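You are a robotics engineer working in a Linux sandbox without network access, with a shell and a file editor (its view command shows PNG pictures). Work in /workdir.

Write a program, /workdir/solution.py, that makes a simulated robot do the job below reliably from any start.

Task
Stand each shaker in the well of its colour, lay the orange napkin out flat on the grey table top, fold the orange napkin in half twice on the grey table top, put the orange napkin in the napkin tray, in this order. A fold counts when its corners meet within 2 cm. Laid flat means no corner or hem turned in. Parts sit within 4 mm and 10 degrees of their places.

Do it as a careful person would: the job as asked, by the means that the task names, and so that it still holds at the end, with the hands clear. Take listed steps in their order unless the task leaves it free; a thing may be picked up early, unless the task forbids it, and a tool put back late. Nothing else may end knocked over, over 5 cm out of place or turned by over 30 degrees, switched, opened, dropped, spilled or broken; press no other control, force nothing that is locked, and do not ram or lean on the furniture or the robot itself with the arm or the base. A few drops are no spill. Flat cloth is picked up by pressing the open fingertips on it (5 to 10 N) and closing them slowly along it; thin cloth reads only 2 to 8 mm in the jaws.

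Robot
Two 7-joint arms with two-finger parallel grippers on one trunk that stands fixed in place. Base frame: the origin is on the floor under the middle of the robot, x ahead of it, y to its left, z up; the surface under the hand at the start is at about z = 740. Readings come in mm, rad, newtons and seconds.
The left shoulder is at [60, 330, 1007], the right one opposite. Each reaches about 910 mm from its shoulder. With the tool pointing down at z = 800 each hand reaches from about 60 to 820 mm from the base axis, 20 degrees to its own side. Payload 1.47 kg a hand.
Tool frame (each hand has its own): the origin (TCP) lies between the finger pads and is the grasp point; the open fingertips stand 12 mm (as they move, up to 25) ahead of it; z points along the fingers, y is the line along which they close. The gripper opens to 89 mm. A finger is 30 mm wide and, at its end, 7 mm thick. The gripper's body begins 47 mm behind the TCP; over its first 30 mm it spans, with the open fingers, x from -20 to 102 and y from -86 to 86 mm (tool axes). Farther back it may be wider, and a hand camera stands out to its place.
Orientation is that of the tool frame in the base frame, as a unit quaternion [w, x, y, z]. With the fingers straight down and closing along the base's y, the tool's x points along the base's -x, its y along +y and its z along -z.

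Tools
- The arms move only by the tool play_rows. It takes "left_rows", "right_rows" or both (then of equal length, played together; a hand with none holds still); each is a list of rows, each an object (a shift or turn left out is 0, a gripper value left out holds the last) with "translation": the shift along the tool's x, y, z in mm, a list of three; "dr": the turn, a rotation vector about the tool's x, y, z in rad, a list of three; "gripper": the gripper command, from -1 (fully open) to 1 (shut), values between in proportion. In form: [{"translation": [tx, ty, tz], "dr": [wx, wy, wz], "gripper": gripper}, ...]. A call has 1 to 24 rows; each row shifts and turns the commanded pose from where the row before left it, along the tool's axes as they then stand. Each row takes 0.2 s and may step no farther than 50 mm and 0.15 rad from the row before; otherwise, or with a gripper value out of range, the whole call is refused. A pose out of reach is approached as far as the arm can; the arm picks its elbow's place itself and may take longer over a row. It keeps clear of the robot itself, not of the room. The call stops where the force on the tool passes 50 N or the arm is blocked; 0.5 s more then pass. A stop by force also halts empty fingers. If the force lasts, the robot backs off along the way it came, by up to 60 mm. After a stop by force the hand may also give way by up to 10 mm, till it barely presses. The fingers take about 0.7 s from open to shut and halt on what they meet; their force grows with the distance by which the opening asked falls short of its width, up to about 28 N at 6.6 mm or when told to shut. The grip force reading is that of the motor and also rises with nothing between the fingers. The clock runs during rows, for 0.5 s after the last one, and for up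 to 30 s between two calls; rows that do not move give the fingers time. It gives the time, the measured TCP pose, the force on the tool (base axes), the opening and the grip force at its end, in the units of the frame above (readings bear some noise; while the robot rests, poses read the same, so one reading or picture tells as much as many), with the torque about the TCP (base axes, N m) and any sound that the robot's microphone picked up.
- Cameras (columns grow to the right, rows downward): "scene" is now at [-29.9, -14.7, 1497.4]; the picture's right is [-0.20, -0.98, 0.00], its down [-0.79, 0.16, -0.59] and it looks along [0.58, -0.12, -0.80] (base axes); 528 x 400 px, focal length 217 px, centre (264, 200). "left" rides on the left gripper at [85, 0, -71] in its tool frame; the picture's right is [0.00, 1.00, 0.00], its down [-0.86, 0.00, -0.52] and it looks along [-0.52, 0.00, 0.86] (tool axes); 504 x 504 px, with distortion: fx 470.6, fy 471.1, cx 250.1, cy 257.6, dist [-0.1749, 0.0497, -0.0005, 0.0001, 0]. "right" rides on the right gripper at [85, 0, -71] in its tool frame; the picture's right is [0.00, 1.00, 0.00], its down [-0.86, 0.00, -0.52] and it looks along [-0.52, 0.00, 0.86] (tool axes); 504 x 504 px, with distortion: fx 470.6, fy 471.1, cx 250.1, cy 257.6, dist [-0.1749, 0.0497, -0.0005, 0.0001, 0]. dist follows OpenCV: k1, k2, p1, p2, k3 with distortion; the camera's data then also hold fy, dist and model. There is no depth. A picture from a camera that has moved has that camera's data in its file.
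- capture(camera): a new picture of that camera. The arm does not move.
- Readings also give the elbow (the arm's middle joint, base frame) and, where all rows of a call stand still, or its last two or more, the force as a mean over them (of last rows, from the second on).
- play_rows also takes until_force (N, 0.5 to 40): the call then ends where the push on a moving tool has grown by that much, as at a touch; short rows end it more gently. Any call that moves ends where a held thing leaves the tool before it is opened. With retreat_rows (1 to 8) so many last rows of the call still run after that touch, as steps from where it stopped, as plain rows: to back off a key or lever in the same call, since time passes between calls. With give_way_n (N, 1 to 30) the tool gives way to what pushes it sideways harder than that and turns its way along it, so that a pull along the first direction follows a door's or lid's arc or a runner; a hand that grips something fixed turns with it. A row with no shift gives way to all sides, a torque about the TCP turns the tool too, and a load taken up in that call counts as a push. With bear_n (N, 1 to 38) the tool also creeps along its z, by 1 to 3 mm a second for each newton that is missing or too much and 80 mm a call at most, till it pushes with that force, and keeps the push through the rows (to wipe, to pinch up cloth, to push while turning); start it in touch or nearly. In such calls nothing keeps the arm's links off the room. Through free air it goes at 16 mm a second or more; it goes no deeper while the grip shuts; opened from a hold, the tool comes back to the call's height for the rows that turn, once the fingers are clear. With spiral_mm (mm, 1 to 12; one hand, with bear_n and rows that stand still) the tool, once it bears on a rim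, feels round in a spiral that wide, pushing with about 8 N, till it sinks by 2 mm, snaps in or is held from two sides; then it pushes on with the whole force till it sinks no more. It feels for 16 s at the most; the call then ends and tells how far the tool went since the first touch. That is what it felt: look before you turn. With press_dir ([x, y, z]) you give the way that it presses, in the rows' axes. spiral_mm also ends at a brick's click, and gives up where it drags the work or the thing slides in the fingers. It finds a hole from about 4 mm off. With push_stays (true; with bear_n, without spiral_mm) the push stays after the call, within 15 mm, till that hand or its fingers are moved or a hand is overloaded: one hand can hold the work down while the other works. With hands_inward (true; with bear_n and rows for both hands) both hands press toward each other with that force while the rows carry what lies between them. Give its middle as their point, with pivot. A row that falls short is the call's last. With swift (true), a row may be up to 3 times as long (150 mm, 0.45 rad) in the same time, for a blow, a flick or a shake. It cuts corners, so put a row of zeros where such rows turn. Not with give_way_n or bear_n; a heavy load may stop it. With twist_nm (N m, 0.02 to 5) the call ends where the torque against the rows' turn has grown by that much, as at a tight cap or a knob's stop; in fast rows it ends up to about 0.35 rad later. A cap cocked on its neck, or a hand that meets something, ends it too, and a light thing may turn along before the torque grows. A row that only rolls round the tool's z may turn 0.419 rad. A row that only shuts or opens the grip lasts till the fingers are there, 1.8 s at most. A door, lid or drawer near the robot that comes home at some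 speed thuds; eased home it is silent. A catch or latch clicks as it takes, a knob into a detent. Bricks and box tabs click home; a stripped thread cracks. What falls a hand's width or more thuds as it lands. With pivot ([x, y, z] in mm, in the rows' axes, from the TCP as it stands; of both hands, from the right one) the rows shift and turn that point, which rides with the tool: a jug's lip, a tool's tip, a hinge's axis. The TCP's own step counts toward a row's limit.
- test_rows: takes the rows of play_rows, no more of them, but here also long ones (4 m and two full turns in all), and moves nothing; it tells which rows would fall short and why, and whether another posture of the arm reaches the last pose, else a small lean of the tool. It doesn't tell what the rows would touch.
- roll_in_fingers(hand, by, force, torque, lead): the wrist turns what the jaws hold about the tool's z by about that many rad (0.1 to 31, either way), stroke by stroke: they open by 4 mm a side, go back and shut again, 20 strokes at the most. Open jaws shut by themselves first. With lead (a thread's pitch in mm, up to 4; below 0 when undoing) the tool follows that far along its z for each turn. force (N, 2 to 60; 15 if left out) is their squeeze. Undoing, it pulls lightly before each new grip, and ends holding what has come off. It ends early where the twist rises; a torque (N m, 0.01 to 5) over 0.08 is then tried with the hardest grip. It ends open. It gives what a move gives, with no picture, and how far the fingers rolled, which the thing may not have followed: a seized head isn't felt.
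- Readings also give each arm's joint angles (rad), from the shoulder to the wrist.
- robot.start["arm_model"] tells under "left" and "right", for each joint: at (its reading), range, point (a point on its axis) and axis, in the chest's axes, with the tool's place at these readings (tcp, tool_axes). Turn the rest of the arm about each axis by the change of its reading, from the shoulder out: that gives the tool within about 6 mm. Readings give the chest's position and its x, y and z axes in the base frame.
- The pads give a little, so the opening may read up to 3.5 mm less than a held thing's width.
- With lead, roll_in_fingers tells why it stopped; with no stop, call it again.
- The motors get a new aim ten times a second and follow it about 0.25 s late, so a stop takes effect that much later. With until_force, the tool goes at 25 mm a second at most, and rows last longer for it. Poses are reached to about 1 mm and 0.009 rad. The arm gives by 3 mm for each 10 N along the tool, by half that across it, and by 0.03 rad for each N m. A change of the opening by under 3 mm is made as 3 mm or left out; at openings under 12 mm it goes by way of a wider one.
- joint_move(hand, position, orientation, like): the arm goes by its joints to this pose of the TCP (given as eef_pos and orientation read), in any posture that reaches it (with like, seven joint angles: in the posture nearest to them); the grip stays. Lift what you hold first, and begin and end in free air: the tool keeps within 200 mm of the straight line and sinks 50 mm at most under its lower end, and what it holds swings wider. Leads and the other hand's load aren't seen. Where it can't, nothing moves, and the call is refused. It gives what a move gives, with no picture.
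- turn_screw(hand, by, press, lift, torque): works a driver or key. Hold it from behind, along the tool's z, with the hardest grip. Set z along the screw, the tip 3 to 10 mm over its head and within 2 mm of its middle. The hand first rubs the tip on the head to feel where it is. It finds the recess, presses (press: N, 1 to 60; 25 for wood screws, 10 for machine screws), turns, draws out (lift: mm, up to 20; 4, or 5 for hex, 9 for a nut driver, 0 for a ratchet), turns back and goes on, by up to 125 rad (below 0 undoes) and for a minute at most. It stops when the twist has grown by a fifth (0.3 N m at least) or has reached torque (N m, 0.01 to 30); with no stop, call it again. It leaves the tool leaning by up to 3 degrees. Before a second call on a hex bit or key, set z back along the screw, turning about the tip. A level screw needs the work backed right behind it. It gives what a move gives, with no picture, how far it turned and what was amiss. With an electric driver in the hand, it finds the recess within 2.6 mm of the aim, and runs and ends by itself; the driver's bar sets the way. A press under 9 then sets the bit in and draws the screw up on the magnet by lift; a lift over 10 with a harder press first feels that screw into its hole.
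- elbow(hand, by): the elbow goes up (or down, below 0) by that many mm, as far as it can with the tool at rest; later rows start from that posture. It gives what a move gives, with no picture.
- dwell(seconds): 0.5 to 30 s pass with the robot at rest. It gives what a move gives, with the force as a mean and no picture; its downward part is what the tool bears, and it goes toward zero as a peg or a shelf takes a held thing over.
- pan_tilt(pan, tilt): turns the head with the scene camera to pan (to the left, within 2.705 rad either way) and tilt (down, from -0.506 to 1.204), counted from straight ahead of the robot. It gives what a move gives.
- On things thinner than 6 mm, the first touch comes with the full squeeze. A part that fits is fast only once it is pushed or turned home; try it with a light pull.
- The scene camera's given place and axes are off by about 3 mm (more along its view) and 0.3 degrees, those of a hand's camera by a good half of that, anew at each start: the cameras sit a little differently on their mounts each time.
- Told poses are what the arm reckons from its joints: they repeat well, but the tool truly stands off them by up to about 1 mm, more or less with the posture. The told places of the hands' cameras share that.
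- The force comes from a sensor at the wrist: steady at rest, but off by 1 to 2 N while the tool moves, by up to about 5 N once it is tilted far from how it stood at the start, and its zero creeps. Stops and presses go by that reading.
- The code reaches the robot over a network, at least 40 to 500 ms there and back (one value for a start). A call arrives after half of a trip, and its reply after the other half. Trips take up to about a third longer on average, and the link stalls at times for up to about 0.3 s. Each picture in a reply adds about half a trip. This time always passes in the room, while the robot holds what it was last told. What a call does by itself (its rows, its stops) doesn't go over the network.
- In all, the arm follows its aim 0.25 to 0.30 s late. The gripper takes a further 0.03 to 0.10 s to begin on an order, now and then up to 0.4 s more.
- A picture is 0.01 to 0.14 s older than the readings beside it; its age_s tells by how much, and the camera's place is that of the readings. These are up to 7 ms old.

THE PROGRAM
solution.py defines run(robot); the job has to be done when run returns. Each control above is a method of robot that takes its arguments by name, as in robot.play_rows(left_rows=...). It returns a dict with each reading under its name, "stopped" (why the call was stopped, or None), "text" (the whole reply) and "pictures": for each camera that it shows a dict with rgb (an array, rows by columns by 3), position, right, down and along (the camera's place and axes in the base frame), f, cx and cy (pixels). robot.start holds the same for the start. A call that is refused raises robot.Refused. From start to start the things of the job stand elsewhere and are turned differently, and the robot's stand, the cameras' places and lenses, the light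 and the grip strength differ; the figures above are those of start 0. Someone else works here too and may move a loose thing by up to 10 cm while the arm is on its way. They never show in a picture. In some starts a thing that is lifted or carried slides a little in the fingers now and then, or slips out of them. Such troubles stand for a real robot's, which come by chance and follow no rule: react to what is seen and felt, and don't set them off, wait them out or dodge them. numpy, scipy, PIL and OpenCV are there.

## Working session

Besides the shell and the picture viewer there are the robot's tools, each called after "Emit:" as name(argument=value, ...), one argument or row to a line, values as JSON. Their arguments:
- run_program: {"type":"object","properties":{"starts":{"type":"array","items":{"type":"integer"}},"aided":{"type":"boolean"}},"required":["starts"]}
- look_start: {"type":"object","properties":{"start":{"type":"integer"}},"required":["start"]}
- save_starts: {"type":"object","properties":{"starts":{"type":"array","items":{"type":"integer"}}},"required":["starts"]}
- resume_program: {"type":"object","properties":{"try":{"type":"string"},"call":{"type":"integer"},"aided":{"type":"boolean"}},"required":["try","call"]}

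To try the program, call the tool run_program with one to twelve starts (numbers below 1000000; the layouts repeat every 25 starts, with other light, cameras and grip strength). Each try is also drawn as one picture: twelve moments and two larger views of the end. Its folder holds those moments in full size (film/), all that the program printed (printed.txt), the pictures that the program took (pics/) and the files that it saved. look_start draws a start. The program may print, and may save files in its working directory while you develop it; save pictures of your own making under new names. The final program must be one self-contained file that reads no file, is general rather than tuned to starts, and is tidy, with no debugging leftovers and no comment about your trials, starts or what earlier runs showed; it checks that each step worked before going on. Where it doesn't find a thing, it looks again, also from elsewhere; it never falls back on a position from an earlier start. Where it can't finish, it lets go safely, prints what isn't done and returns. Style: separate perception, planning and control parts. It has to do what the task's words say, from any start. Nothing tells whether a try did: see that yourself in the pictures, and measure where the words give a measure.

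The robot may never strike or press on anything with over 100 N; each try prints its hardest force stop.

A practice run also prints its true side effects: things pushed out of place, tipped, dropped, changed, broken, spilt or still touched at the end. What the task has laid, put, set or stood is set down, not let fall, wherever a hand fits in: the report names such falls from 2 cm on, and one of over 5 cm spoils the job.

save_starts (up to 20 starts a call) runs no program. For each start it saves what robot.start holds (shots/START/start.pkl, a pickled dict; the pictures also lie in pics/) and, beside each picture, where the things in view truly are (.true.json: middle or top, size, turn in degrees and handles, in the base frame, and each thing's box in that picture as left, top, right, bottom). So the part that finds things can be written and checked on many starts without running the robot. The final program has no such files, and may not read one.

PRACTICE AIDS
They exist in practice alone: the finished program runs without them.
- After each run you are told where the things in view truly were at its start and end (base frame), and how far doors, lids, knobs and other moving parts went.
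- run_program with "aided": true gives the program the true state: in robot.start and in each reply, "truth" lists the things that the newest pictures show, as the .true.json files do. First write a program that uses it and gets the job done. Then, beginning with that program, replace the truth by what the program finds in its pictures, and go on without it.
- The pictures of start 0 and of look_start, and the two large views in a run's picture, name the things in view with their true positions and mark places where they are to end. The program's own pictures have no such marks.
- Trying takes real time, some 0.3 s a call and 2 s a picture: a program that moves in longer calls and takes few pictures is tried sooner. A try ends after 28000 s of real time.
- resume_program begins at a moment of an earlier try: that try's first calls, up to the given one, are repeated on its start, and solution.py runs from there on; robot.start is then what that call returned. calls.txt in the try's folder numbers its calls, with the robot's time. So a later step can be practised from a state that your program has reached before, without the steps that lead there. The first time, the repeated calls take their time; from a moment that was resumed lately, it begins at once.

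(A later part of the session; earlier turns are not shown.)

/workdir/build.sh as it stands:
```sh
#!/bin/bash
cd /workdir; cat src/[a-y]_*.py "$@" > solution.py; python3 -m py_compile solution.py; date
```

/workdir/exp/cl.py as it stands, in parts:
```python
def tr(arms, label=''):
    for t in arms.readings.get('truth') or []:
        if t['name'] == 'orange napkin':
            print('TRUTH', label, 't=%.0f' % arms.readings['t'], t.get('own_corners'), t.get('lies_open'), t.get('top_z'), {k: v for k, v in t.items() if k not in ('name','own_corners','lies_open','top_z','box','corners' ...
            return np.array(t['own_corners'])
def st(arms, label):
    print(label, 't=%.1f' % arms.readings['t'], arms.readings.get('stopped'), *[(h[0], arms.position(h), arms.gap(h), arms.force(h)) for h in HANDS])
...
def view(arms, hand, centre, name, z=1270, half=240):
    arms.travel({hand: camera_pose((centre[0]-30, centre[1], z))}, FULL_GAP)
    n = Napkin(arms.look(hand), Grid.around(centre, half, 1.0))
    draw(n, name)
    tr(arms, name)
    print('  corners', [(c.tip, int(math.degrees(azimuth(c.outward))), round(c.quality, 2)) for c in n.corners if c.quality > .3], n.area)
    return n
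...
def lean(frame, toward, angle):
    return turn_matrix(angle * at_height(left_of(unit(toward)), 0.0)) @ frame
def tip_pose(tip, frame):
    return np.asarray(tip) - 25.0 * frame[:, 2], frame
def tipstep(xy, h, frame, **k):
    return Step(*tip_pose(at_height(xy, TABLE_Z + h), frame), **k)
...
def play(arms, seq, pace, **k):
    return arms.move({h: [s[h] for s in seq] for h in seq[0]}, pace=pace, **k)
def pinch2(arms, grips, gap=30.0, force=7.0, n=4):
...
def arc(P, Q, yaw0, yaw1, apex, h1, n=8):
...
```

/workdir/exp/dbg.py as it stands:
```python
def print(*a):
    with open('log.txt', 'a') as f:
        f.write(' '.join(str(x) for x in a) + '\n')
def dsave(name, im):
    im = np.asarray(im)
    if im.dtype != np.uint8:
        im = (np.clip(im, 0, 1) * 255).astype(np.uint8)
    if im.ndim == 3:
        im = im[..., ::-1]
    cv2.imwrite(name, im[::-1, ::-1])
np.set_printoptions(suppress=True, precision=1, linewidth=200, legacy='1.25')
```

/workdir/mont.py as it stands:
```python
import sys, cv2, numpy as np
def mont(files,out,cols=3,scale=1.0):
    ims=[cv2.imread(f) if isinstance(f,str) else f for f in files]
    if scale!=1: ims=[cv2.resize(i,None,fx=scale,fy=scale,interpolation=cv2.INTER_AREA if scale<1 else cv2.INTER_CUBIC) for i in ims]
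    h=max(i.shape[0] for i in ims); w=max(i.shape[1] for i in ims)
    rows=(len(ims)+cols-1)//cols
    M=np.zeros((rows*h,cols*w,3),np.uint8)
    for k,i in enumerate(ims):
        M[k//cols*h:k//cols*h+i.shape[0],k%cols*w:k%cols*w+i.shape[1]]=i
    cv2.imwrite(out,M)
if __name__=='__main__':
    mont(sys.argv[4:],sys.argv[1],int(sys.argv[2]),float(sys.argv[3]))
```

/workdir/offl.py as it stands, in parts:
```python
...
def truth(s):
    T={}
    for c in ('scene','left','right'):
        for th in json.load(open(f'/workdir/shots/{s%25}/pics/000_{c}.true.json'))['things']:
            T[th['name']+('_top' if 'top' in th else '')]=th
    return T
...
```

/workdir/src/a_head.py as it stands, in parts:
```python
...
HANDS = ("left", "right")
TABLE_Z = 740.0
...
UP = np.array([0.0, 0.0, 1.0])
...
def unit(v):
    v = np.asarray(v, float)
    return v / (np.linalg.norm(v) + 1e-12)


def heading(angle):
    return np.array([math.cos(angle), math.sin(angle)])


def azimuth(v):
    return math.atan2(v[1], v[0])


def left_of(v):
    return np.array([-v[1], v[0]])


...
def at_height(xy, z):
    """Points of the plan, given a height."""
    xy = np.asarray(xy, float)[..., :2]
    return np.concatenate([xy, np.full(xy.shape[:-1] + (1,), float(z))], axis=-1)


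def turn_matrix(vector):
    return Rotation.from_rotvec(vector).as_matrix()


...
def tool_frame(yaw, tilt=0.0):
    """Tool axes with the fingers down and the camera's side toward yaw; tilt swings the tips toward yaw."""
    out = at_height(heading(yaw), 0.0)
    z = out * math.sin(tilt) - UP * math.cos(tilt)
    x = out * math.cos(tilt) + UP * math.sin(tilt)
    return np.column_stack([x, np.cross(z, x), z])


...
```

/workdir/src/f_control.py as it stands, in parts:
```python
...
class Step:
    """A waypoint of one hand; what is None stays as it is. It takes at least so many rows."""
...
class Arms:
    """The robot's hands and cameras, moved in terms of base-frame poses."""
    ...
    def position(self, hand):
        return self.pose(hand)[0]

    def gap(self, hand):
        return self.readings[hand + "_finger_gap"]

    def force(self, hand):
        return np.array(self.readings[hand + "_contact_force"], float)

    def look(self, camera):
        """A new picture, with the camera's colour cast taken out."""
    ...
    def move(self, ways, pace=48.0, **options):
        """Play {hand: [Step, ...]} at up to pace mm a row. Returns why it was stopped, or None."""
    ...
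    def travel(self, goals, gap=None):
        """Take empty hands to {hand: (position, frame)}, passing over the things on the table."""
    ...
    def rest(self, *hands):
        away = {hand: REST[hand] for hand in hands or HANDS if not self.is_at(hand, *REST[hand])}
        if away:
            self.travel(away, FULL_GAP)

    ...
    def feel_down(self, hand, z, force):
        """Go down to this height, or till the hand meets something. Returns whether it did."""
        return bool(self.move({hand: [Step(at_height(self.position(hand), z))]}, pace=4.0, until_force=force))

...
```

View /workdir/m0.png

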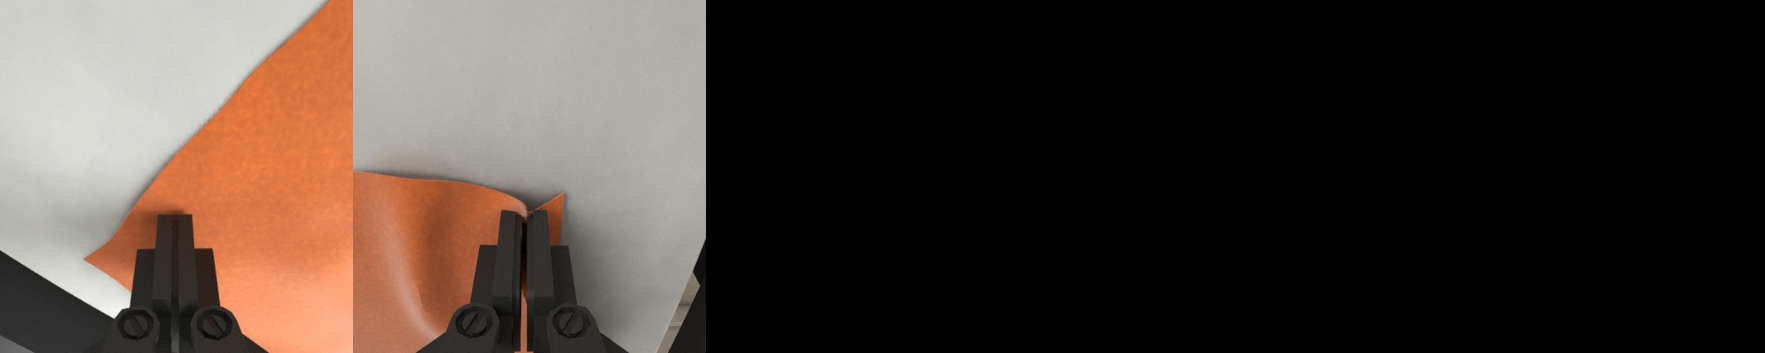

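```bash
cd /workdir; cat >> exp/cl.py <<'E'
def trial(arms, h, C, yaw, gap, force=8.0, step=6.0, rows=1):
    arms.travel({h: tip_pose(at_height(C, TABLE_Z + 20), tool_frame(yaw))}, gap)
    arms.move({h: [tipstep(C, 7, tool_frame(yaw))]})
    arms.feel_down(h, TABLE_Z + 10, 3.0)
    t0 = arms.readings['t']
    gs = np.linspace(gap, 0, int(round(gap / step)) + 1)[1:]
    p = arms.position(h)
    arms.move({h: [Step(rows=4)] + [Step(p + [0.02 * (k % 2 + 1), 0, 0], gap=g, rows=rows) for k, g in enumerate(gs)] + [Step(rows=4)]}, bear_n=force)
    print('TRIAL', h, C, gap, force, step, '->', arms.gap(h), arms.force(h), arms.position(h), round(arms.readings['t'] - t0, 1))
    arms.look(h); tr(arms, 'pinched')
    arms.move({h: [Step(p + [0.02 * (k % 2 + 1), 0, 0], gap=g, rows=rows) for k, g in enumerate(list(gs[::-1][1:]) + [gap])] + [Step(rows=2)]}, bear_n=4.0)
    arms.move({h: [Step(arms.position(h) + 25 * UP)]})
    arms.look(h); tr(arms, 'released')
E
cat > exp/e9.py <<'E'
def run(robot):
    arms = Arms(robot)
    c0, c1, c2, c3 = np.array([[252., 53], [262, -211], [529, -211], [519, 62]])
    R = math.radians
    trial(arms, 'left', c3 - (16 + 22) * heading(R(45)), R(-45), 44.0)
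    trial(arms, 'left', (c3 + c0) / 2 - [0, 8 + 25], R(0), 50.0)
    arms.rest('left')
    trial(arms, 'right', c2 + [-8 - 20, 18], R(-90), 40.0)
    trial(arms, 'right', (c1 + c2) / 2 + [0, 8 + 16], R(0), 32.0, rows=2)
    trial(arms, 'right', (c3 + c2) / 2 - [18, 0], R(0), 40.0)
    view(arms, 'right', (400, -80), 'v1.png', 1200)
E
./build.sh exp/dbg.py exp/cl.py exp/e9.py
```

```text
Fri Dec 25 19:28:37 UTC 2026
```

Emit:
resume_program(
  try="014_start2",
  call=140,
  aided=true,
)

```text
start 2: the program ran to its end; ended at 359 s after 43 calls; force stops 0; side effects: none; picture: runs/017_start2/film.png
truly, at the start (base frame, mm): cruet stand middle [673.0, -102.0, 751.0], turned -91.0 degrees; paprika shaker middle [475.0, 7.0, 772.0], turned -10.0 degrees; garlic shaker middle [466.0, -67.0, 772.0], turned 72.0 degrees; parsley shaker middle [473.0, -139.0, 772.0], turned -88.0 degrees; pepper shaker middle [772.0, -175.0, 772.0], turned 21.0 degrees; sea salt shaker middle [578.0, -206.0, 772.0], turned -91.0 degrees; orange napkin middle [344.0, -351.0, 756.0], its own corners [[287.0, -282.0, 742.0], [277.0, -430.0, 743.0], [402.0, -436.0, 741.0], [391.0, -257.0, 741.0]], 36% lying open; grey table top top [580.0, 175.0, 740.0], turned 90.0 degrees; napkin tray top [590.0, -370.0, 745.0], turned -90.0 degrees; napkin tray middle [590.0, -370.0, 752.0], turned -90.0 degrees; teal t-shirt middle [491.0, 310.0, 742.0], its own corners (two of the hem, then the upper outer ends) [[259.0, 144.0, 742.0], [259.0, 477.0, 742.0], [606.0, 563.0, 743.0], [606.0, 58.0, 743.0]], the middle of its top edge [694.0, 310.0, 742.0], 100% lying open
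truly, at the end (base frame, mm): cruet stand middle [673.0, -102.0, 751.0], turned -91.0 degrees; paprika shaker middle [675.0, 10.0, 780.0], turned 11.0 degrees; orange napkin middle [422.0, -60.0, 742.0], its own corners [[273.0, 59.0, 741.0], [317.0, -206.0, 745.0], [564.0, -178.0, 741.0], [542.0, 78.0, 741.0]], 92% lying open; grey table top top [580.0, 175.0, 740.0], turned 90.0 degrees; teal t-shirt middle [491.0, 310.0, 742.0], its own corners (two of the hem, then the upper outer ends) [[259.0, 144.0, 742.0], [259.0, 477.0, 742.0], [606.0, 563.0, 743.0], [606.0, 58.0, 743.0]], the middle of its top edge [694.0, 310.0, 742.0], 100% lying open
```

```bash
cd /workdir; R=runs/017_start2; cut -c1-260 $R/log.txt | grep -v touch; tail -3 $R/calls.txt; python3 mont.py m0.png 4 0.7 $(ls $R/pics/*t.png | tail -n +2)
```

```text
TRIAL left [492.1  35.1] 44.0 8.0 6.0 -> 2.0 [-0.4  0.2  7.8] [494.7  34.1 765.7] 5.3
TRUTH pinched t=265 [[262.0, 67.0, 741.0], [273.0, -198.0, 745.0], [541.0, -200.0, 741.0], [508.0, 48.0, 741.0]] 0.95 754.0 {}
TRUTH released t=271 [[262.0, 67.0, 741.0], [273.0, -198.0, 745.0], [541.0, -200.0, 741.0], [529.0, 69.0, 741.0]] 0.98 749.0 {}
TRIAL left [385.5  24.5] 50.0 8.0 6.0 -> 5.6 [-0.3  0.2  9.2] [387.   23.1 765.8] 10.3
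TRUTH pinched t=289 [[278.0, 83.0, 741.0], [274.0, -181.0, 745.0], [538.0, -185.0, 741.0], [519.0, 84.0, 741.0]] 0.91 757.0 {}
TRUTH released t=293 [[264.0, 81.0, 741.0], [272.0, -184.0, 745.0], [539.0, -186.0, 741.0], [527.0, 83.0, 741.0]] 0.96 753.0 {}
TRIAL right [ 501. -193.] 40.0 8.0 6.0 -> 2.0 [-0.6  0.2  9.3] [ 503.1 -191.5  765.4] 4.3
TRUTH pinched t=309 [[260.0, 69.0, 741.0], [292.0, -198.0, 745.0], [521.0, -185.0, 740.0], [529.0, 84.0, 741.0]] 0.94 757.0 {}
TRUTH released t=315 [[260.0, 69.0, 741.0], [290.0, -198.0, 745.0], [542.0, -186.0, 741.0], [529.0, 84.0, 741.0]] 0.96 755.0 {}
TRIAL right [ 395.5 -187. ] 32.0 8.0 6.0 -> 0.0 [-1.4 -1.1 10.1] [ 397.3 -186.9  765.5] 10.7
TRUTH pinched t=333 [[260.0, 63.0, 741.0], [298.0, -201.0, 745.0], [558.0, -184.0, 741.0], [529.0, 84.0, 741.0]] 0.97 749.0 {}
TRUTH released t=339 [[260.0, 64.0, 741.0], [292.0, -202.0, 745.0], [556.0, -185.0, 741.0], [529.0, 84.0, 741.0]] 0.98 749.0 {}
TRIAL right [506.  -74.5] 40.0 8.0 6.0 -> 2.0 [-0.4  0.4  8.1] [507.9 -73.9 765.2] 5.2
TRUTH pinched t=350 [[279.0, 60.0, 741.0], [323.0, -204.0, 745.0], [576.0, -149.0, 742.0], [548.0, 59.0, 741.0]] 0.86 761.0 {}
TRUTH released t=355 [[273.0, 59.0, 741.0], [317.0, -206.0, 745.0], [564.0, -178.0, 741.0], [542.0, 78.0, 741.0]] 0.92 757.0 {}
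TRUTH v1.png t=358 [[273.0, 59.0, 741.0], [317.0, -206.0, 745.0], [564.0, -178.0, 741.0], [542.0, 78.0, 741.0]] 0.92 757.0 {}
  corners [(array([ 316.7, -202.6]), -127, 0.4), (array([ 562.6, -174.2]), -34, 1.0), (array([540.5,  80. ]), 43, 0.99), (array([273.9,  60.3]), 142, 0.98)] 69301.0
181 355.2 s capture
182 358.3 s play_rows
183 358.7 s capture
```

View /workdir/m0.png

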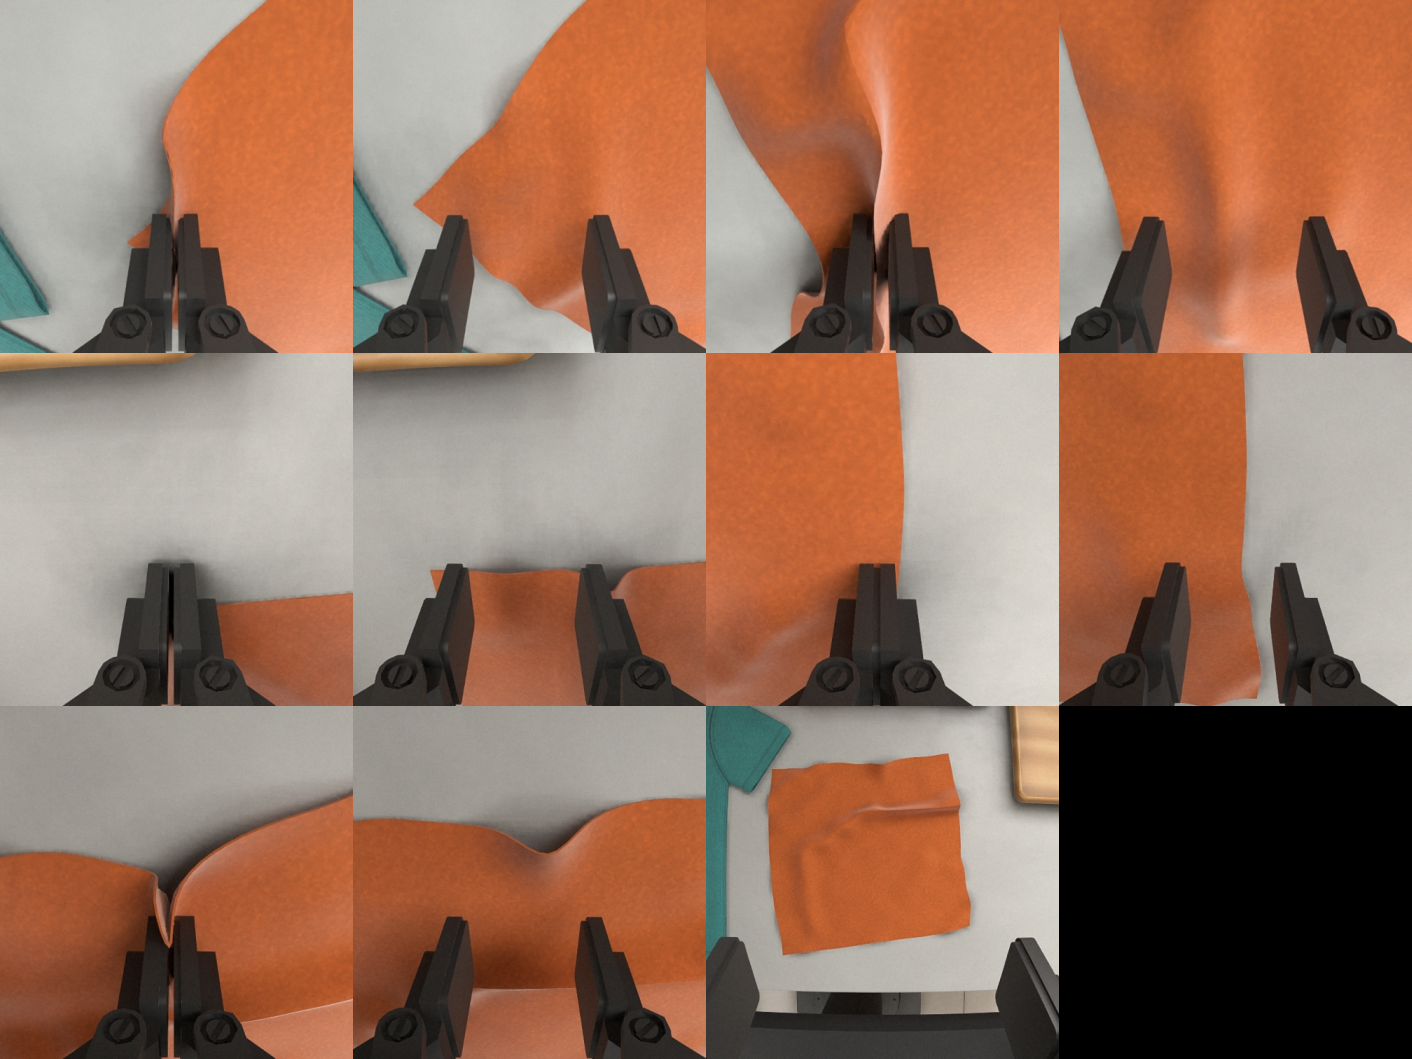

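```bash
cd /workdir; cat > exp/e8.py <<'E'
def run(robot):
    arms = Arms(robot)
    c0, c1, c2, c3 = np.array([[252., 53], [262, -211], [529, -211], [519, 62]])
    R = math.radians
    PL, PR = c3 - 56 * heading(R(45)), c2 + [-47, 15]
    QL, QR = c0 - 56 * heading(R(135)), c1 + [47, 15]
    pinch2(arms, {'left': (PL, heading(R(45)), R(135)), 'right': (PR, heading(R(0)), R(-90))}, gap=42.0, force=8.0, n=6)
    arms.look('left'); arms.look('right'); tr(arms, 'pinched')
    if min(arms.gap(h) for h in HANDS) < 0.7: return
    arms.move({'left': arc(PL, QL, R(135), R(45), 80, 12, 8), 'right': arc(PR, QR, R(-90), R(-90), 80, 12, 8)}, pace=18)
    st(arms, 'folded')
    arms.look('left'); arms.look('right'); tr(arms, 'folded')
    arms.move({h: [Step(gap=12), Step(gap=70), Step(rows=3)] for h in HANDS})
    arms.look('left'); arms.look('right'); tr(arms, 'opened')
    arms.move({h: [Step(arms.position(h) + 50 * UP)] for h in HANDS}, pace=15)
    arms.look('left'); arms.look('right'); tr(arms, 'lifted')
    arms.rest('left')
    view(arms, 'right', (340, -80), 'v1.png', 1150)
E
./build.sh exp/dbg.py exp/cl.py exp/e8.py
```

```text
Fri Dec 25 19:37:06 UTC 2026
```

Emit:
resume_program(
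  try="014_start2",
  call=140,
  aided=true,
)

```text
start 2: the program ran to its end; ended at 296 s after 23 calls; force stops 0; side effects: none; picture: runs/018_start2/film.png
truly, at the start (base frame, mm): cruet stand middle [673.0, -102.0, 751.0], turned -91.0 degrees; paprika shaker middle [475.0, 7.0, 772.0], turned -10.0 degrees; garlic shaker middle [466.0, -67.0, 772.0], turned 72.0 degrees; parsley shaker middle [473.0, -139.0, 772.0], turned -88.0 degrees; pepper shaker middle [772.0, -175.0, 772.0], turned 21.0 degrees; sea salt shaker middle [578.0, -206.0, 772.0], turned -91.0 degrees; orange napkin middle [344.0, -351.0, 756.0], its own corners [[287.0, -282.0, 742.0], [277.0, -430.0, 743.0], [402.0, -436.0, 741.0], [391.0, -257.0, 741.0]], 36% lying open; grey table top top [580.0, 175.0, 740.0], turned 90.0 degrees; napkin tray top [590.0, -370.0, 745.0], turned -90.0 degrees; napkin tray middle [590.0, -370.0, 752.0], turned -90.0 degrees; teal t-shirt middle [491.0, 310.0, 742.0], its own corners (two of the hem, then the upper outer ends) [[259.0, 144.0, 742.0], [259.0, 477.0, 742.0], [606.0, 563.0, 743.0], [606.0, 58.0, 743.0]], the middle of its top edge [694.0, 310.0, 742.0], 100% lying open
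truly, at the end (base frame, mm): cruet stand middle [673.0, -102.0, 751.0], turned -91.0 degrees; paprika shaker middle [675.0, 10.0, 780.0], turned 11.0 degrees; garlic shaker middle [674.0, -47.0, 780.0], turned 94.0 degrees; parsley shaker middle [673.0, -103.0, 780.0], turned -43.0 degrees; sea salt shaker middle [671.0, -214.0, 780.0], turned -34.0 degrees; orange napkin middle [313.0, -72.0, 745.0], its own corners [[243.0, 52.0, 741.0], [278.0, -213.0, 745.0], [311.0, -203.0, 744.0], [322.0, 17.0, 742.0]], 42% lying open; grey table top top [580.0, 175.0, 740.0], turned 90.0 degrees; teal t-shirt middle [491.0, 310.0, 742.0], its own corners (two of the hem, then the upper outer ends) [[259.0, 144.0, 742.0], [259.0, 477.0, 742.0], [606.0, 563.0, 743.0], [606.0, 58.0, 743.0]], the middle of its top edge [694.0, 310.0, 742.0], 100% lying open
```

```bash
cd /workdir; R=runs/018_start2; cut -c1-260 $R/log.txt | grep -v touch; tail -3 $R/calls.txt; python3 mont.py m0.png 5 0.7 $(ls $R/pics/*t.png | tail -n +2)
```

```text
pinched t=265.4 None ('l', array([482.5,  24. , 766. ]), 2.0, array([1.1, 0.7, 7.3])) ('r', array([ 504.1, -197.3,  785.8]), 42.0, array([-0.2,  0.4, -0.5]))
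pinched t=274.1 None ('l', array([480.2,  23.4, 766.2]), 2.0, array([-0.2, -0.1, -0.1])) ('r', array([ 485.3, -195.6,  765.6]), 2.0, array([1.5, 0.6, 7.2]))
TRUTH pinched t=275 [[252.0, 50.0, 741.0], [270.0, -216.0, 745.0], [495.0, -209.0, 740.0], [492.0, 34.0, 741.0]] 0.88 757.0 {}
folded t=280.4 None ('l', array([291.8,  13. , 777.7]), 2.0, array([ 0. , -1.6,  1.5])) ('r', array([ 308.7, -197.2,  776.7]), 2.0, array([-0.4,  1.3,  0.1]))
TRUTH folded t=280 [[243.0, 44.0, 741.0], [278.0, -219.0, 746.0], [313.0, -213.0, 742.0], [304.0, 0.0, 742.0]] 0.42 767.0 {}
TRUTH opened t=284 [[243.0, 52.0, 741.0], [278.0, -213.0, 745.0], [311.0, -203.0, 744.0], [322.0, 17.0, 742.0]] 0.42 771.0 {}
TRUTH lifted t=287 [[243.0, 52.0, 741.0], [278.0, -213.0, 745.0], [311.0, -203.0, 744.0], [322.0, 17.0, 742.0]] 0.42 771.0 {}
TRUTH v1.png t=295 [[243.0, 52.0, 741.0], [278.0, -213.0, 745.0], [311.0, -203.0, 744.0], [322.0, 17.0, 742.0]] 0.42 771.0 {}
  corners [(array([ 278.5, -210.3]), -128, 0.46), (array([ 374. , -204.5]), -40, 1.0), (array([361.2,  77.6]), 55, 0.55), (array([244. ,  53.3]), 145, 0.93)] 30023.0
161 291.4 s play_rows
162 295.1 s play_rows
163 295.5 s capture
```

View /workdir/m0.png

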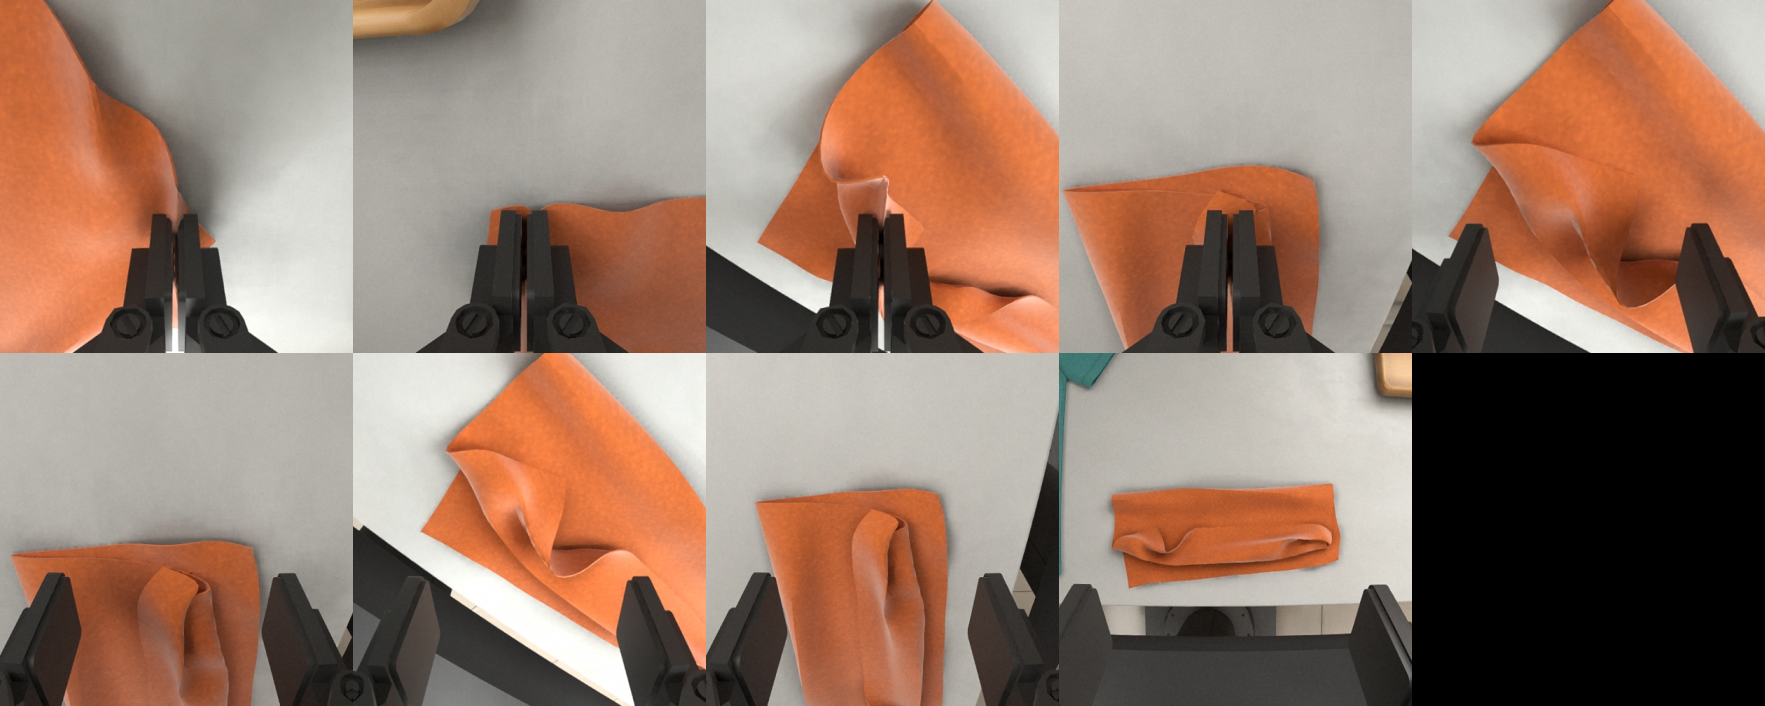

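```bash
cd /workdir; cat >> exp/cl.py <<'E'
def pinch3(arms, grips, gap=42.0, force=8.0, step=6.0):
    arms.travel({h: tip_pose(at_height(C, TABLE_Z + 24), tool_frame(yaw)) for h, (C, yaw) in grips.items()}, gap)
    arms.move({h: [tipstep(C, 9, tool_frame(yaw))] for h, (C, yaw) in grips.items()})
    for h in grips:
        arms.feel_down(h, TABLE_Z + 10, 3.0)
    gs = np.linspace(gap, 0, int(round(gap / step)) + 1)[1:]
    arms.move({h: [Step(rows=4)] + [Step(arms.position(h) + [0.02 * (k % 2 + 1), 0, 0], gap=g) for k, g in enumerate(gs)] + [Step(rows=4)] for h in grips}, bear_n=force)
    st(arms, 'pinched')
E
cat > exp/e8.py <<'E'
def run(robot):
    arms = Arms(robot)
    c0, c1, c2, c3 = np.array([[252., 53], [262, -211], [529, -211], [519, 62]])
    R = math.radians
    A, B = (c0 + c3) / 2 - [0, 17], (c1 + c2) / 2 + [0, 17]
    yaw = azimuth(A - B)
    pinch3(arms, {'left': (A, yaw), 'right': (B, yaw - math.pi)})
    arms.look('left'); arms.look('right'); tr(arms, 'pinched')
    if min(arms.gap(h) for h in HANDS) < 0.7: return
    fw = left_of(unit(A - B))
    def at(s, h, roll=0.0):
        return {'left': tipstep(A + s * fw, h, lean(tool_frame(yaw), fw, roll)), 'right': tipstep(B + s * fw, h, lean(tool_frame(yaw - math.pi), fw, roll))}
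    play(arms, [at(0, 135), at(-70, 135)], 20)
    arms.look('scene'); arms.look('left'); tr(arms, 'lifted')
    play(arms, [at(-50, 112), at(-20, 98), at(70, 20, 0.4), at(85, 7, 0.6)], 16)
    st(arms, 'laid')
    arms.look('left'); arms.look('right'); tr(arms, 'laid')
    arms.move({h: [Step(gap=14), Step(rows=2)] for h in HANDS})
    play(arms, [at(115, 20, 0.6), at(125, 60, 0.6)], 10)
    arms.look('left'); arms.look('right'); tr(arms, 'opened')
    arms.rest('left')
    view(arms, 'right', (360, -80), 'v1.png', 1150)
E
./build.sh exp/dbg.py exp/cl.py exp/e8.py
```

```text
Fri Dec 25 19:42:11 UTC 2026
```

Emit:
resume_program(
  try="014_start2",
  call=140,
  aided=true,
)

```text
start 2: the program ran to its end; ended at 289 s after 20 calls; force stops 0; side effects: none; picture: runs/019_start2/film.png
truly, at the start (base frame, mm): cruet stand middle [673.0, -102.0, 751.0], turned -91.0 degrees; paprika shaker middle [475.0, 7.0, 772.0], turned -10.0 degrees; garlic shaker middle [466.0, -67.0, 772.0], turned 72.0 degrees; parsley shaker middle [473.0, -139.0, 772.0], turned -88.0 degrees; pepper shaker middle [772.0, -175.0, 772.0], turned 21.0 degrees; sea salt shaker middle [578.0, -206.0, 772.0], turned -91.0 degrees; orange napkin middle [344.0, -351.0, 756.0], its own corners [[287.0, -282.0, 742.0], [277.0, -430.0, 743.0], [402.0, -436.0, 741.0], [391.0, -257.0, 741.0]], 36% lying open; grey table top top [580.0, 175.0, 740.0], turned 90.0 degrees; napkin tray top [590.0, -370.0, 745.0], turned -90.0 degrees; napkin tray middle [590.0, -370.0, 752.0], turned -90.0 degrees; teal t-shirt middle [491.0, 310.0, 742.0], its own corners (two of the hem, then the upper outer ends) [[259.0, 144.0, 742.0], [259.0, 477.0, 742.0], [606.0, 563.0,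 743.0], [606.0, 58.0, 743.0]], the middle of its top edge [694.0, 310.0, 742.0], 100% lying open
truly, at the end (base frame, mm): cruet stand middle [673.0, -102.0, 751.0], turned -91.0 degrees; paprika shaker middle [675.0, 10.0, 780.0], turned 11.0 degrees; garlic shaker middle [674.0, -47.0, 780.0], turned 94.0 degrees; parsley shaker middle [673.0, -103.0, 780.0], turned -43.0 degrees; orange napkin middle [372.0, -78.0, 742.0], its own corners [[423.0, 62.0, 741.0], [437.0, -207.0, 741.0], [447.0, -212.0, 748.0], [433.0, 59.0, 743.0]], 51% lying open; grey table top top [580.0, 175.0, 740.0], turned 90.0 degrees; teal t-shirt middle [491.0, 310.0, 742.0], its own corners (two of the hem, then the upper outer ends) [[259.0, 144.0, 742.0], [259.0, 477.0, 742.0], [606.0, 563.0, 743.0], [606.0, 58.0, 743.0]], the middle of its top edge [694.0, 310.0, 742.0], 100% lying open
```

```bash
cd /workdir; R=runs/019_start2; cut -c1-260 $R/log.txt | grep -v touch; tail -3 $R/calls.txt; python3 mont.py m0.png 4 0.8 $(ls $R/pics/*t.png | tail -n +2)
```

```text
pinched t=266.8 None ('l', array([388.1,  40.2, 765.9]), 2.0, array([-1.1,  0.9,  8.6])) ('r', array([ 395.5, -192.3,  765.6]), 2.0, array([-2.5,  0.1, 10.1]))
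TRUTH pinched t=267 [[270.0, 58.0, 741.0], [282.0, -211.0, 745.0], [513.0, -212.0, 741.0], [503.0, 62.0, 744.0]] 0.87 758.0 {}
TRUTH lifted t=271 [[443.0, 61.0, 752.0], [456.0, -206.0, 757.0], [471.0, -214.0, 751.0], [458.0, 57.0, 751.0]] 0.09 888.0 {}
laid t=275.8 None ('l', array([306.5,  38.1, 783.2]), 2.0, array([ 0. ,  0. , -0.4])) ('r', array([ 321.8, -197.9,  788.5]), 2.0, array([-0.1,  0.3, -0.7]))
TRUTH laid t=276 [[423.0, 62.0, 741.0], [437.0, -207.0, 741.0], [448.0, -212.0, 748.0], [434.0, 59.0, 743.0]] 0.47 781.0 {}
TRUTH opened t=280 [[423.0, 62.0, 741.0], [437.0, -207.0, 741.0], [447.0, -212.0, 748.0], [433.0, 59.0, 743.0]] 0.51 758.0 {}
TRUTH v1.png t=288 [[423.0, 62.0, 741.0], [437.0, -207.0, 741.0], [447.0, -212.0, 748.0], [433.0, 59.0, 743.0]] 0.51 757.0 {}
  corners [(array([ 312.6, -220.2]), -126, 0.95), (array([ 449.7, -212. ]), -42, 0.95), (array([434.2,  61.5]), 39, 0.84), (array([300. ,  66.7]), 125, 0.57)] 37533.0
158 284.7 s play_rows
159 288.5 s play_rows
160 288.8 s capture
```

View /workdir/m0.png

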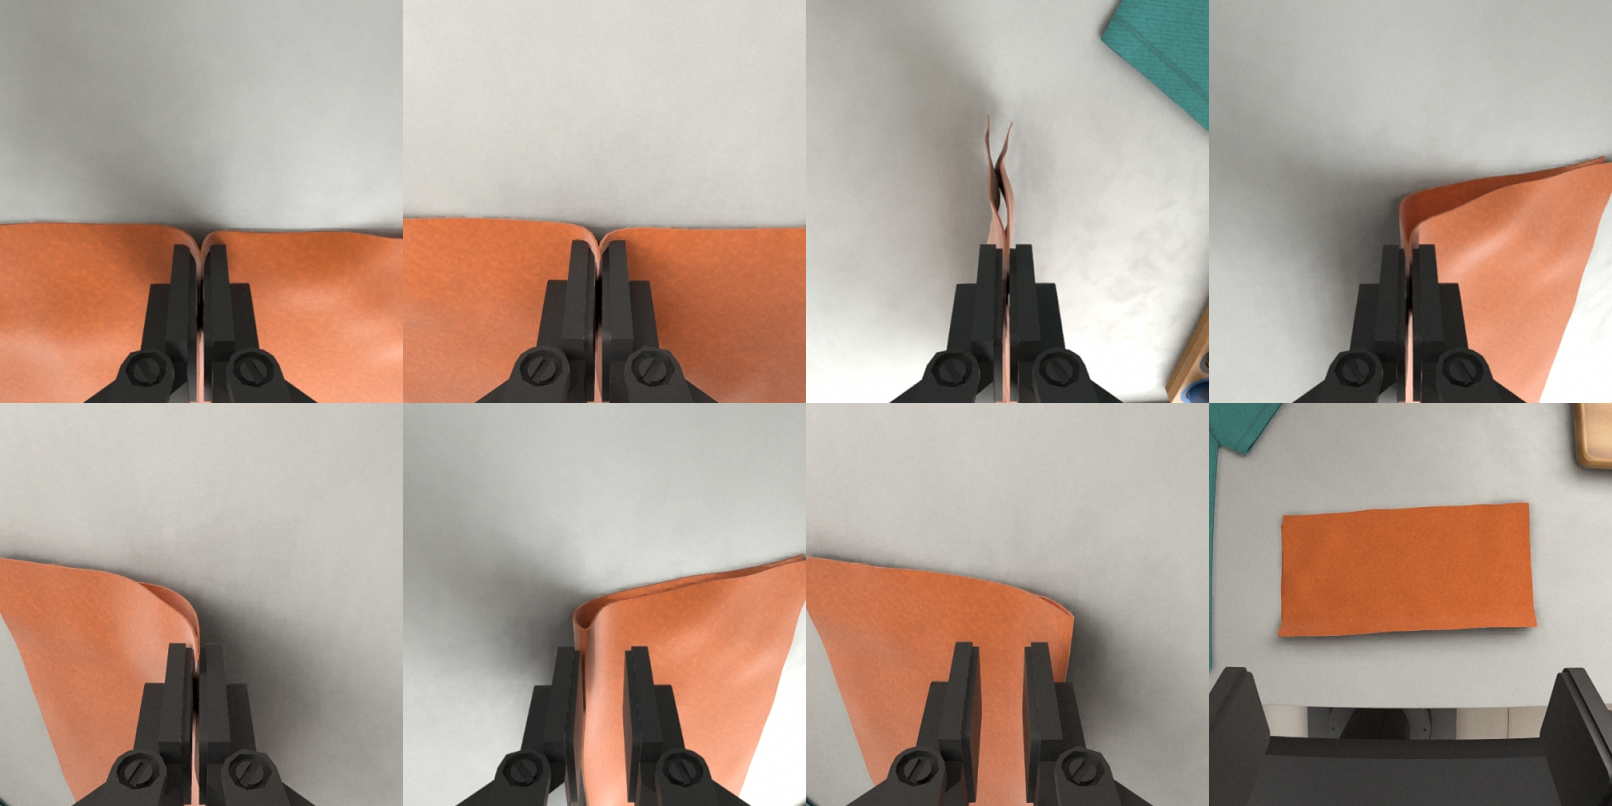

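```bash
cd /workdir; cat > exp/e10.py <<'E'
def run(robot):
    arms = Arms(robot)
    R = math.radians
    S, F = np.array([306., -76.5]), np.array([436., -74.5])
    yaw = azimuth(F - S)
    fw = -left_of(unit(F - S))
    C = S + 60 * unit(F - S) - 5 * fw
    pinch3(arms, {'right': (C, yaw)}, gap=46.0)
    arms.look('right'); tr(arms, 'pinched')
    def at(s, h, roll=0.0):
        return {'right': tipstep(C + s * fw, h, lean(tool_frame(yaw), fw, roll))}
    arms.travel({'left': (np.array([370., 230, 850]), turn_matrix([0,0,-math.pi/2]) @ tool_frame(0, R(95)))}) if False else None
    play(arms, [at(0, 135), at(-70, 135)], 20)
    arms.look('scene'); arms.look('right'); tr(arms, 'lifted')
    play(arms, [at(-50, 112), at(-20, 98), at(70, 22, 0.3), at(85, 10, 0.45)], 16)
    st(arms, 'laid')
    arms.look('right'); tr(arms, 'laid')
    arms.move({'right': [Step(gap=18), Step(rows=2)]})
    play(arms, [at(115, 25, 0.45), at(125, 60, 0.45)], 10)
    arms.look('right'); tr(arms, 'opened')
    view(arms, 'right', (380, -90), 'v1.png', 1100)
E
./build.sh exp/dbg.py exp/cl.py exp/e10.py
```

```text
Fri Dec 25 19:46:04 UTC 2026
```

Emit:
resume_program(
  try="019_start2",
  call=160,
  aided=true,
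)

```text
start 2: the program ran to its end; ended at 322 s after 15 calls; force stops 0; side effects: none; picture: runs/020_start2/film.png
truly, at the start (base frame, mm): cruet stand middle [673.0, -102.0, 751.0], turned -91.0 degrees; paprika shaker middle [475.0, 7.0, 772.0], turned -10.0 degrees; garlic shaker middle [466.0, -67.0, 772.0], turned 72.0 degrees; parsley shaker middle [473.0, -139.0, 772.0], turned -88.0 degrees; pepper shaker middle [772.0, -175.0, 772.0], turned 21.0 degrees; sea salt shaker middle [578.0, -206.0, 772.0], turned -91.0 degrees; orange napkin middle [344.0, -351.0, 756.0], its own corners [[287.0, -282.0, 742.0], [277.0, -430.0, 743.0], [402.0, -436.0, 741.0], [391.0, -257.0, 741.0]], 36% lying open; grey table top top [580.0, 175.0, 740.0], turned 90.0 degrees; napkin tray top [590.0, -370.0, 745.0], turned -90.0 degrees; napkin tray middle [590.0, -370.0, 752.0], turned -90.0 degrees; teal t-shirt middle [491.0, 310.0, 742.0], its own corners (two of the hem, then the upper outer ends) [[259.0, 144.0, 742.0], [259.0, 477.0, 742.0], [606.0, 563.0, 743.0], [606.0, 58.0, 743.0]], the middle of its top edge [694.0, 310.0, 742.0], 100% lying open
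truly, at the end (base frame, mm): cruet stand middle [673.0, -102.0, 751.0], turned -91.0 degrees; paprika shaker middle [675.0, 10.0, 780.0], turned 11.0 degrees; garlic shaker middle [674.0, -47.0, 780.0], turned 94.0 degrees; parsley shaker middle [673.0, -103.0, 780.0], turned -43.0 degrees; sea salt shaker middle [671.0, -214.0, 780.0], turned -34.0 degrees; orange napkin middle [376.0, -100.0, 745.0], its own corners [[435.0, -36.0, 748.0], [437.0, -44.0, 747.0], [454.0, -50.0, 741.0], [439.0, -36.0, 752.0]], 26% lying open; grey table top top [580.0, 175.0, 740.0], turned 90.0 degrees; teal t-shirt middle [491.0, 310.0, 742.0], its own corners (two of the hem, then the upper outer ends) [[259.0, 144.0, 742.0], [259.0, 477.0, 742.0], [606.0, 563.0, 743.0], [606.0, 58.0, 743.0]], the middle of its top edge [694.0, 310.0, 742.0], 100% lying open
```

```bash
cd /workdir; R=runs/020_start2; cut -c1-260 $R/log.txt | grep -v touch; tail -3 $R/calls.txt; python3 mont.py m0.png 3 0.8 $(ls $R/pics/*.png | tail -n +2)
```

```text
pinched t=304.4 None ('l', array([ 363.7,  400.3, 1125.5]), 88.8, array([ 0. , -0.4, -0.6])) ('r', array([367.8, -70.5, 767.2]), 5.2, array([-1. , -0.6,  7.6]))
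TRUTH pinched t=304 [[426.0, 48.0, 741.0], [444.0, -181.0, 741.0], [454.0, -185.0, 748.0], [436.0, 45.0, 743.0]] 0.43 775.0 {}
TRUTH lifted t=308 [[424.0, 23.0, 751.0], [434.0, 0.0, 755.0], [451.0, -9.0, 758.0], [432.0, 29.0, 755.0]] 0.08 889.0 {}
laid t=313.4 None ('l', array([ 363.8,  400.2, 1125.5]), 88.8, array([-0.3, -0.1, -0.6])) ('r', array([ 366.7, -166.5,  772.1]), 3.2, array([-0.1,  0.5, -0.6]))
TRUTH laid t=313 [[435.0, -36.0, 748.0], [437.0, -44.0, 747.0], [454.0, -50.0, 741.0], [439.0, -36.0, 752.0]] 0.24 775.0 {}
TRUTH opened t=318 [[435.0, -36.0, 748.0], [437.0, -44.0, 747.0], [454.0, -50.0, 741.0], [439.0, -36.0, 752.0]] 0.26 771.0 {}
TRUTH v1.png t=321 [[435.0, -36.0, 748.0], [437.0, -44.0, 747.0], [454.0, -50.0, 741.0], [439.0, -36.0, 752.0]] 0.26 771.0 {}
  corners [(array([ 309.3, -159.5]), -136, 0.57), (array([ 441.5, -172.4]), -44, 0.85), (array([306.9, -26. ]), 131, 1.0)] 19346.0
173 318.6 s capture
174 321.3 s play_rows
175 321.7 s capture
```

View /workdir/m0.png

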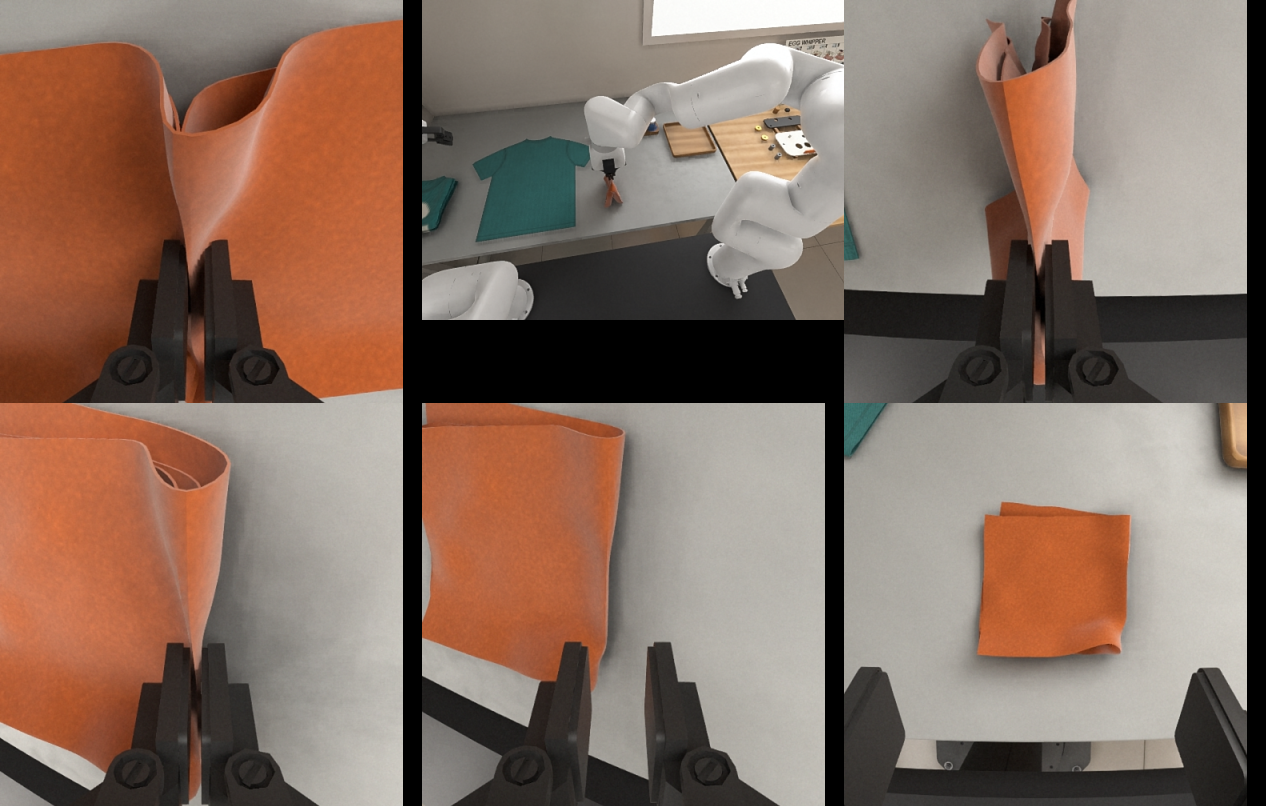

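```bash
cd /workdir; python3 - <<'E'
from offl import *
for s in range(25):
    T=truth(s); t=T.get('napkin tray') or T.get('napkin tray_top'); st=T['cruet stand']
    print(s, t.get('middle',t.get('top')), t.get('turn',t.get('turned',t.get('yaw'))), st.get('middle'), st.get('turn'), end=' | ')
    if s==0: print(t)
    if s%3==0: print()
E
cat > exp/e11.py <<'E'
def run(robot):
    arms = Arms(robot)
    R = math.radians
    a, b = np.array([309., -161]), np.array([441., -172])
    yaw = azimuth(b - a)
    fw = -left_of(unit(b - a))
    gap = 50.0
    C = a + 58 * unit(b - a) - (gap / 2 - 6) * fw
    pinch3(arms, {'right': (C, yaw)}, gap=gap)
    arms.look('right'); tr(arms, 'pinched')
    play(arms, [{'right': tipstep(C - 25 * fw, 70, tool_frame(yaw))}, {'right': tipstep(C - 50 * fw, 175, tool_frame(yaw))}], 20)
    arms.look('right'); tr(arms, 'lifted')
    T = np.array([590., -370 + 8])
    fw = np.array([-1., 0])
    def at(s, h, roll=0.0):
        return {'right': tipstep(T + s * fw, h + 5, lean(tool_frame(R(-90)), fw, roll))}
    play(arms, [at(-85, 170, 0.2)], 25)
    arms.look('right'); tr(arms, 'over')
    play(arms, [at(-75, 118, 0.2), at(-50, 100, 0.2), at(35, 24, 0.35), at(48, 10, 0.45)], 16)
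    st(arms, 'laid')
    arms.look('right'); tr(arms, 'laid')
    arms.move({'right': [Step(gap=18), Step(rows=2)]})
    play(arms, [at(68, 35, 0.45), at(80, 70, 0.45)], 10)
    arms.look('right'); tr(arms, 'opened')
    view(arms, 'right', (590, -370), 'v1.png', 1100)
E
./build.sh exp/dbg.py exp/cl.py exp/e11.py
```

```text
0 None -90.0 None None | {'name': 'napkin tray', 'centre': [590.0, -370.0, 752.0], 'size': [196.0, 196.0, 24.0], 'yaw': -90.0, 'tilt': 0, 'foot_top_z': [740.0, 764.0], 'box': [50, 228, 254, 386]}

1 None -93.0 None None | 2 None -90.0 None None | 3 None -93.0 None None | 
4 None -90.0 None None | 5 None -90.0 None None | 6 None -90.0 None None | 
7 None -93.0 None None | 8 None -90.0 None None | 9 None -88.0 None None | 
10 None -90.0 None None | 11 None -90.0 None None | 12 None -88.0 None None | 
13 None -90.0 None None | 14 None -90.0 None None | 15 None -100.0 None None | 
16 None -90.0 None None | 17 None -93.0 None None | 18 None -90.0 None None | 
19 None -90.0 None None | 20 None -90.0 None None | 21 None -90.0 None None | 
22 None -92.0 None None | 23 None -92.0 None None | 24 None -92.0 None None | 
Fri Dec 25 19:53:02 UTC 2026
```

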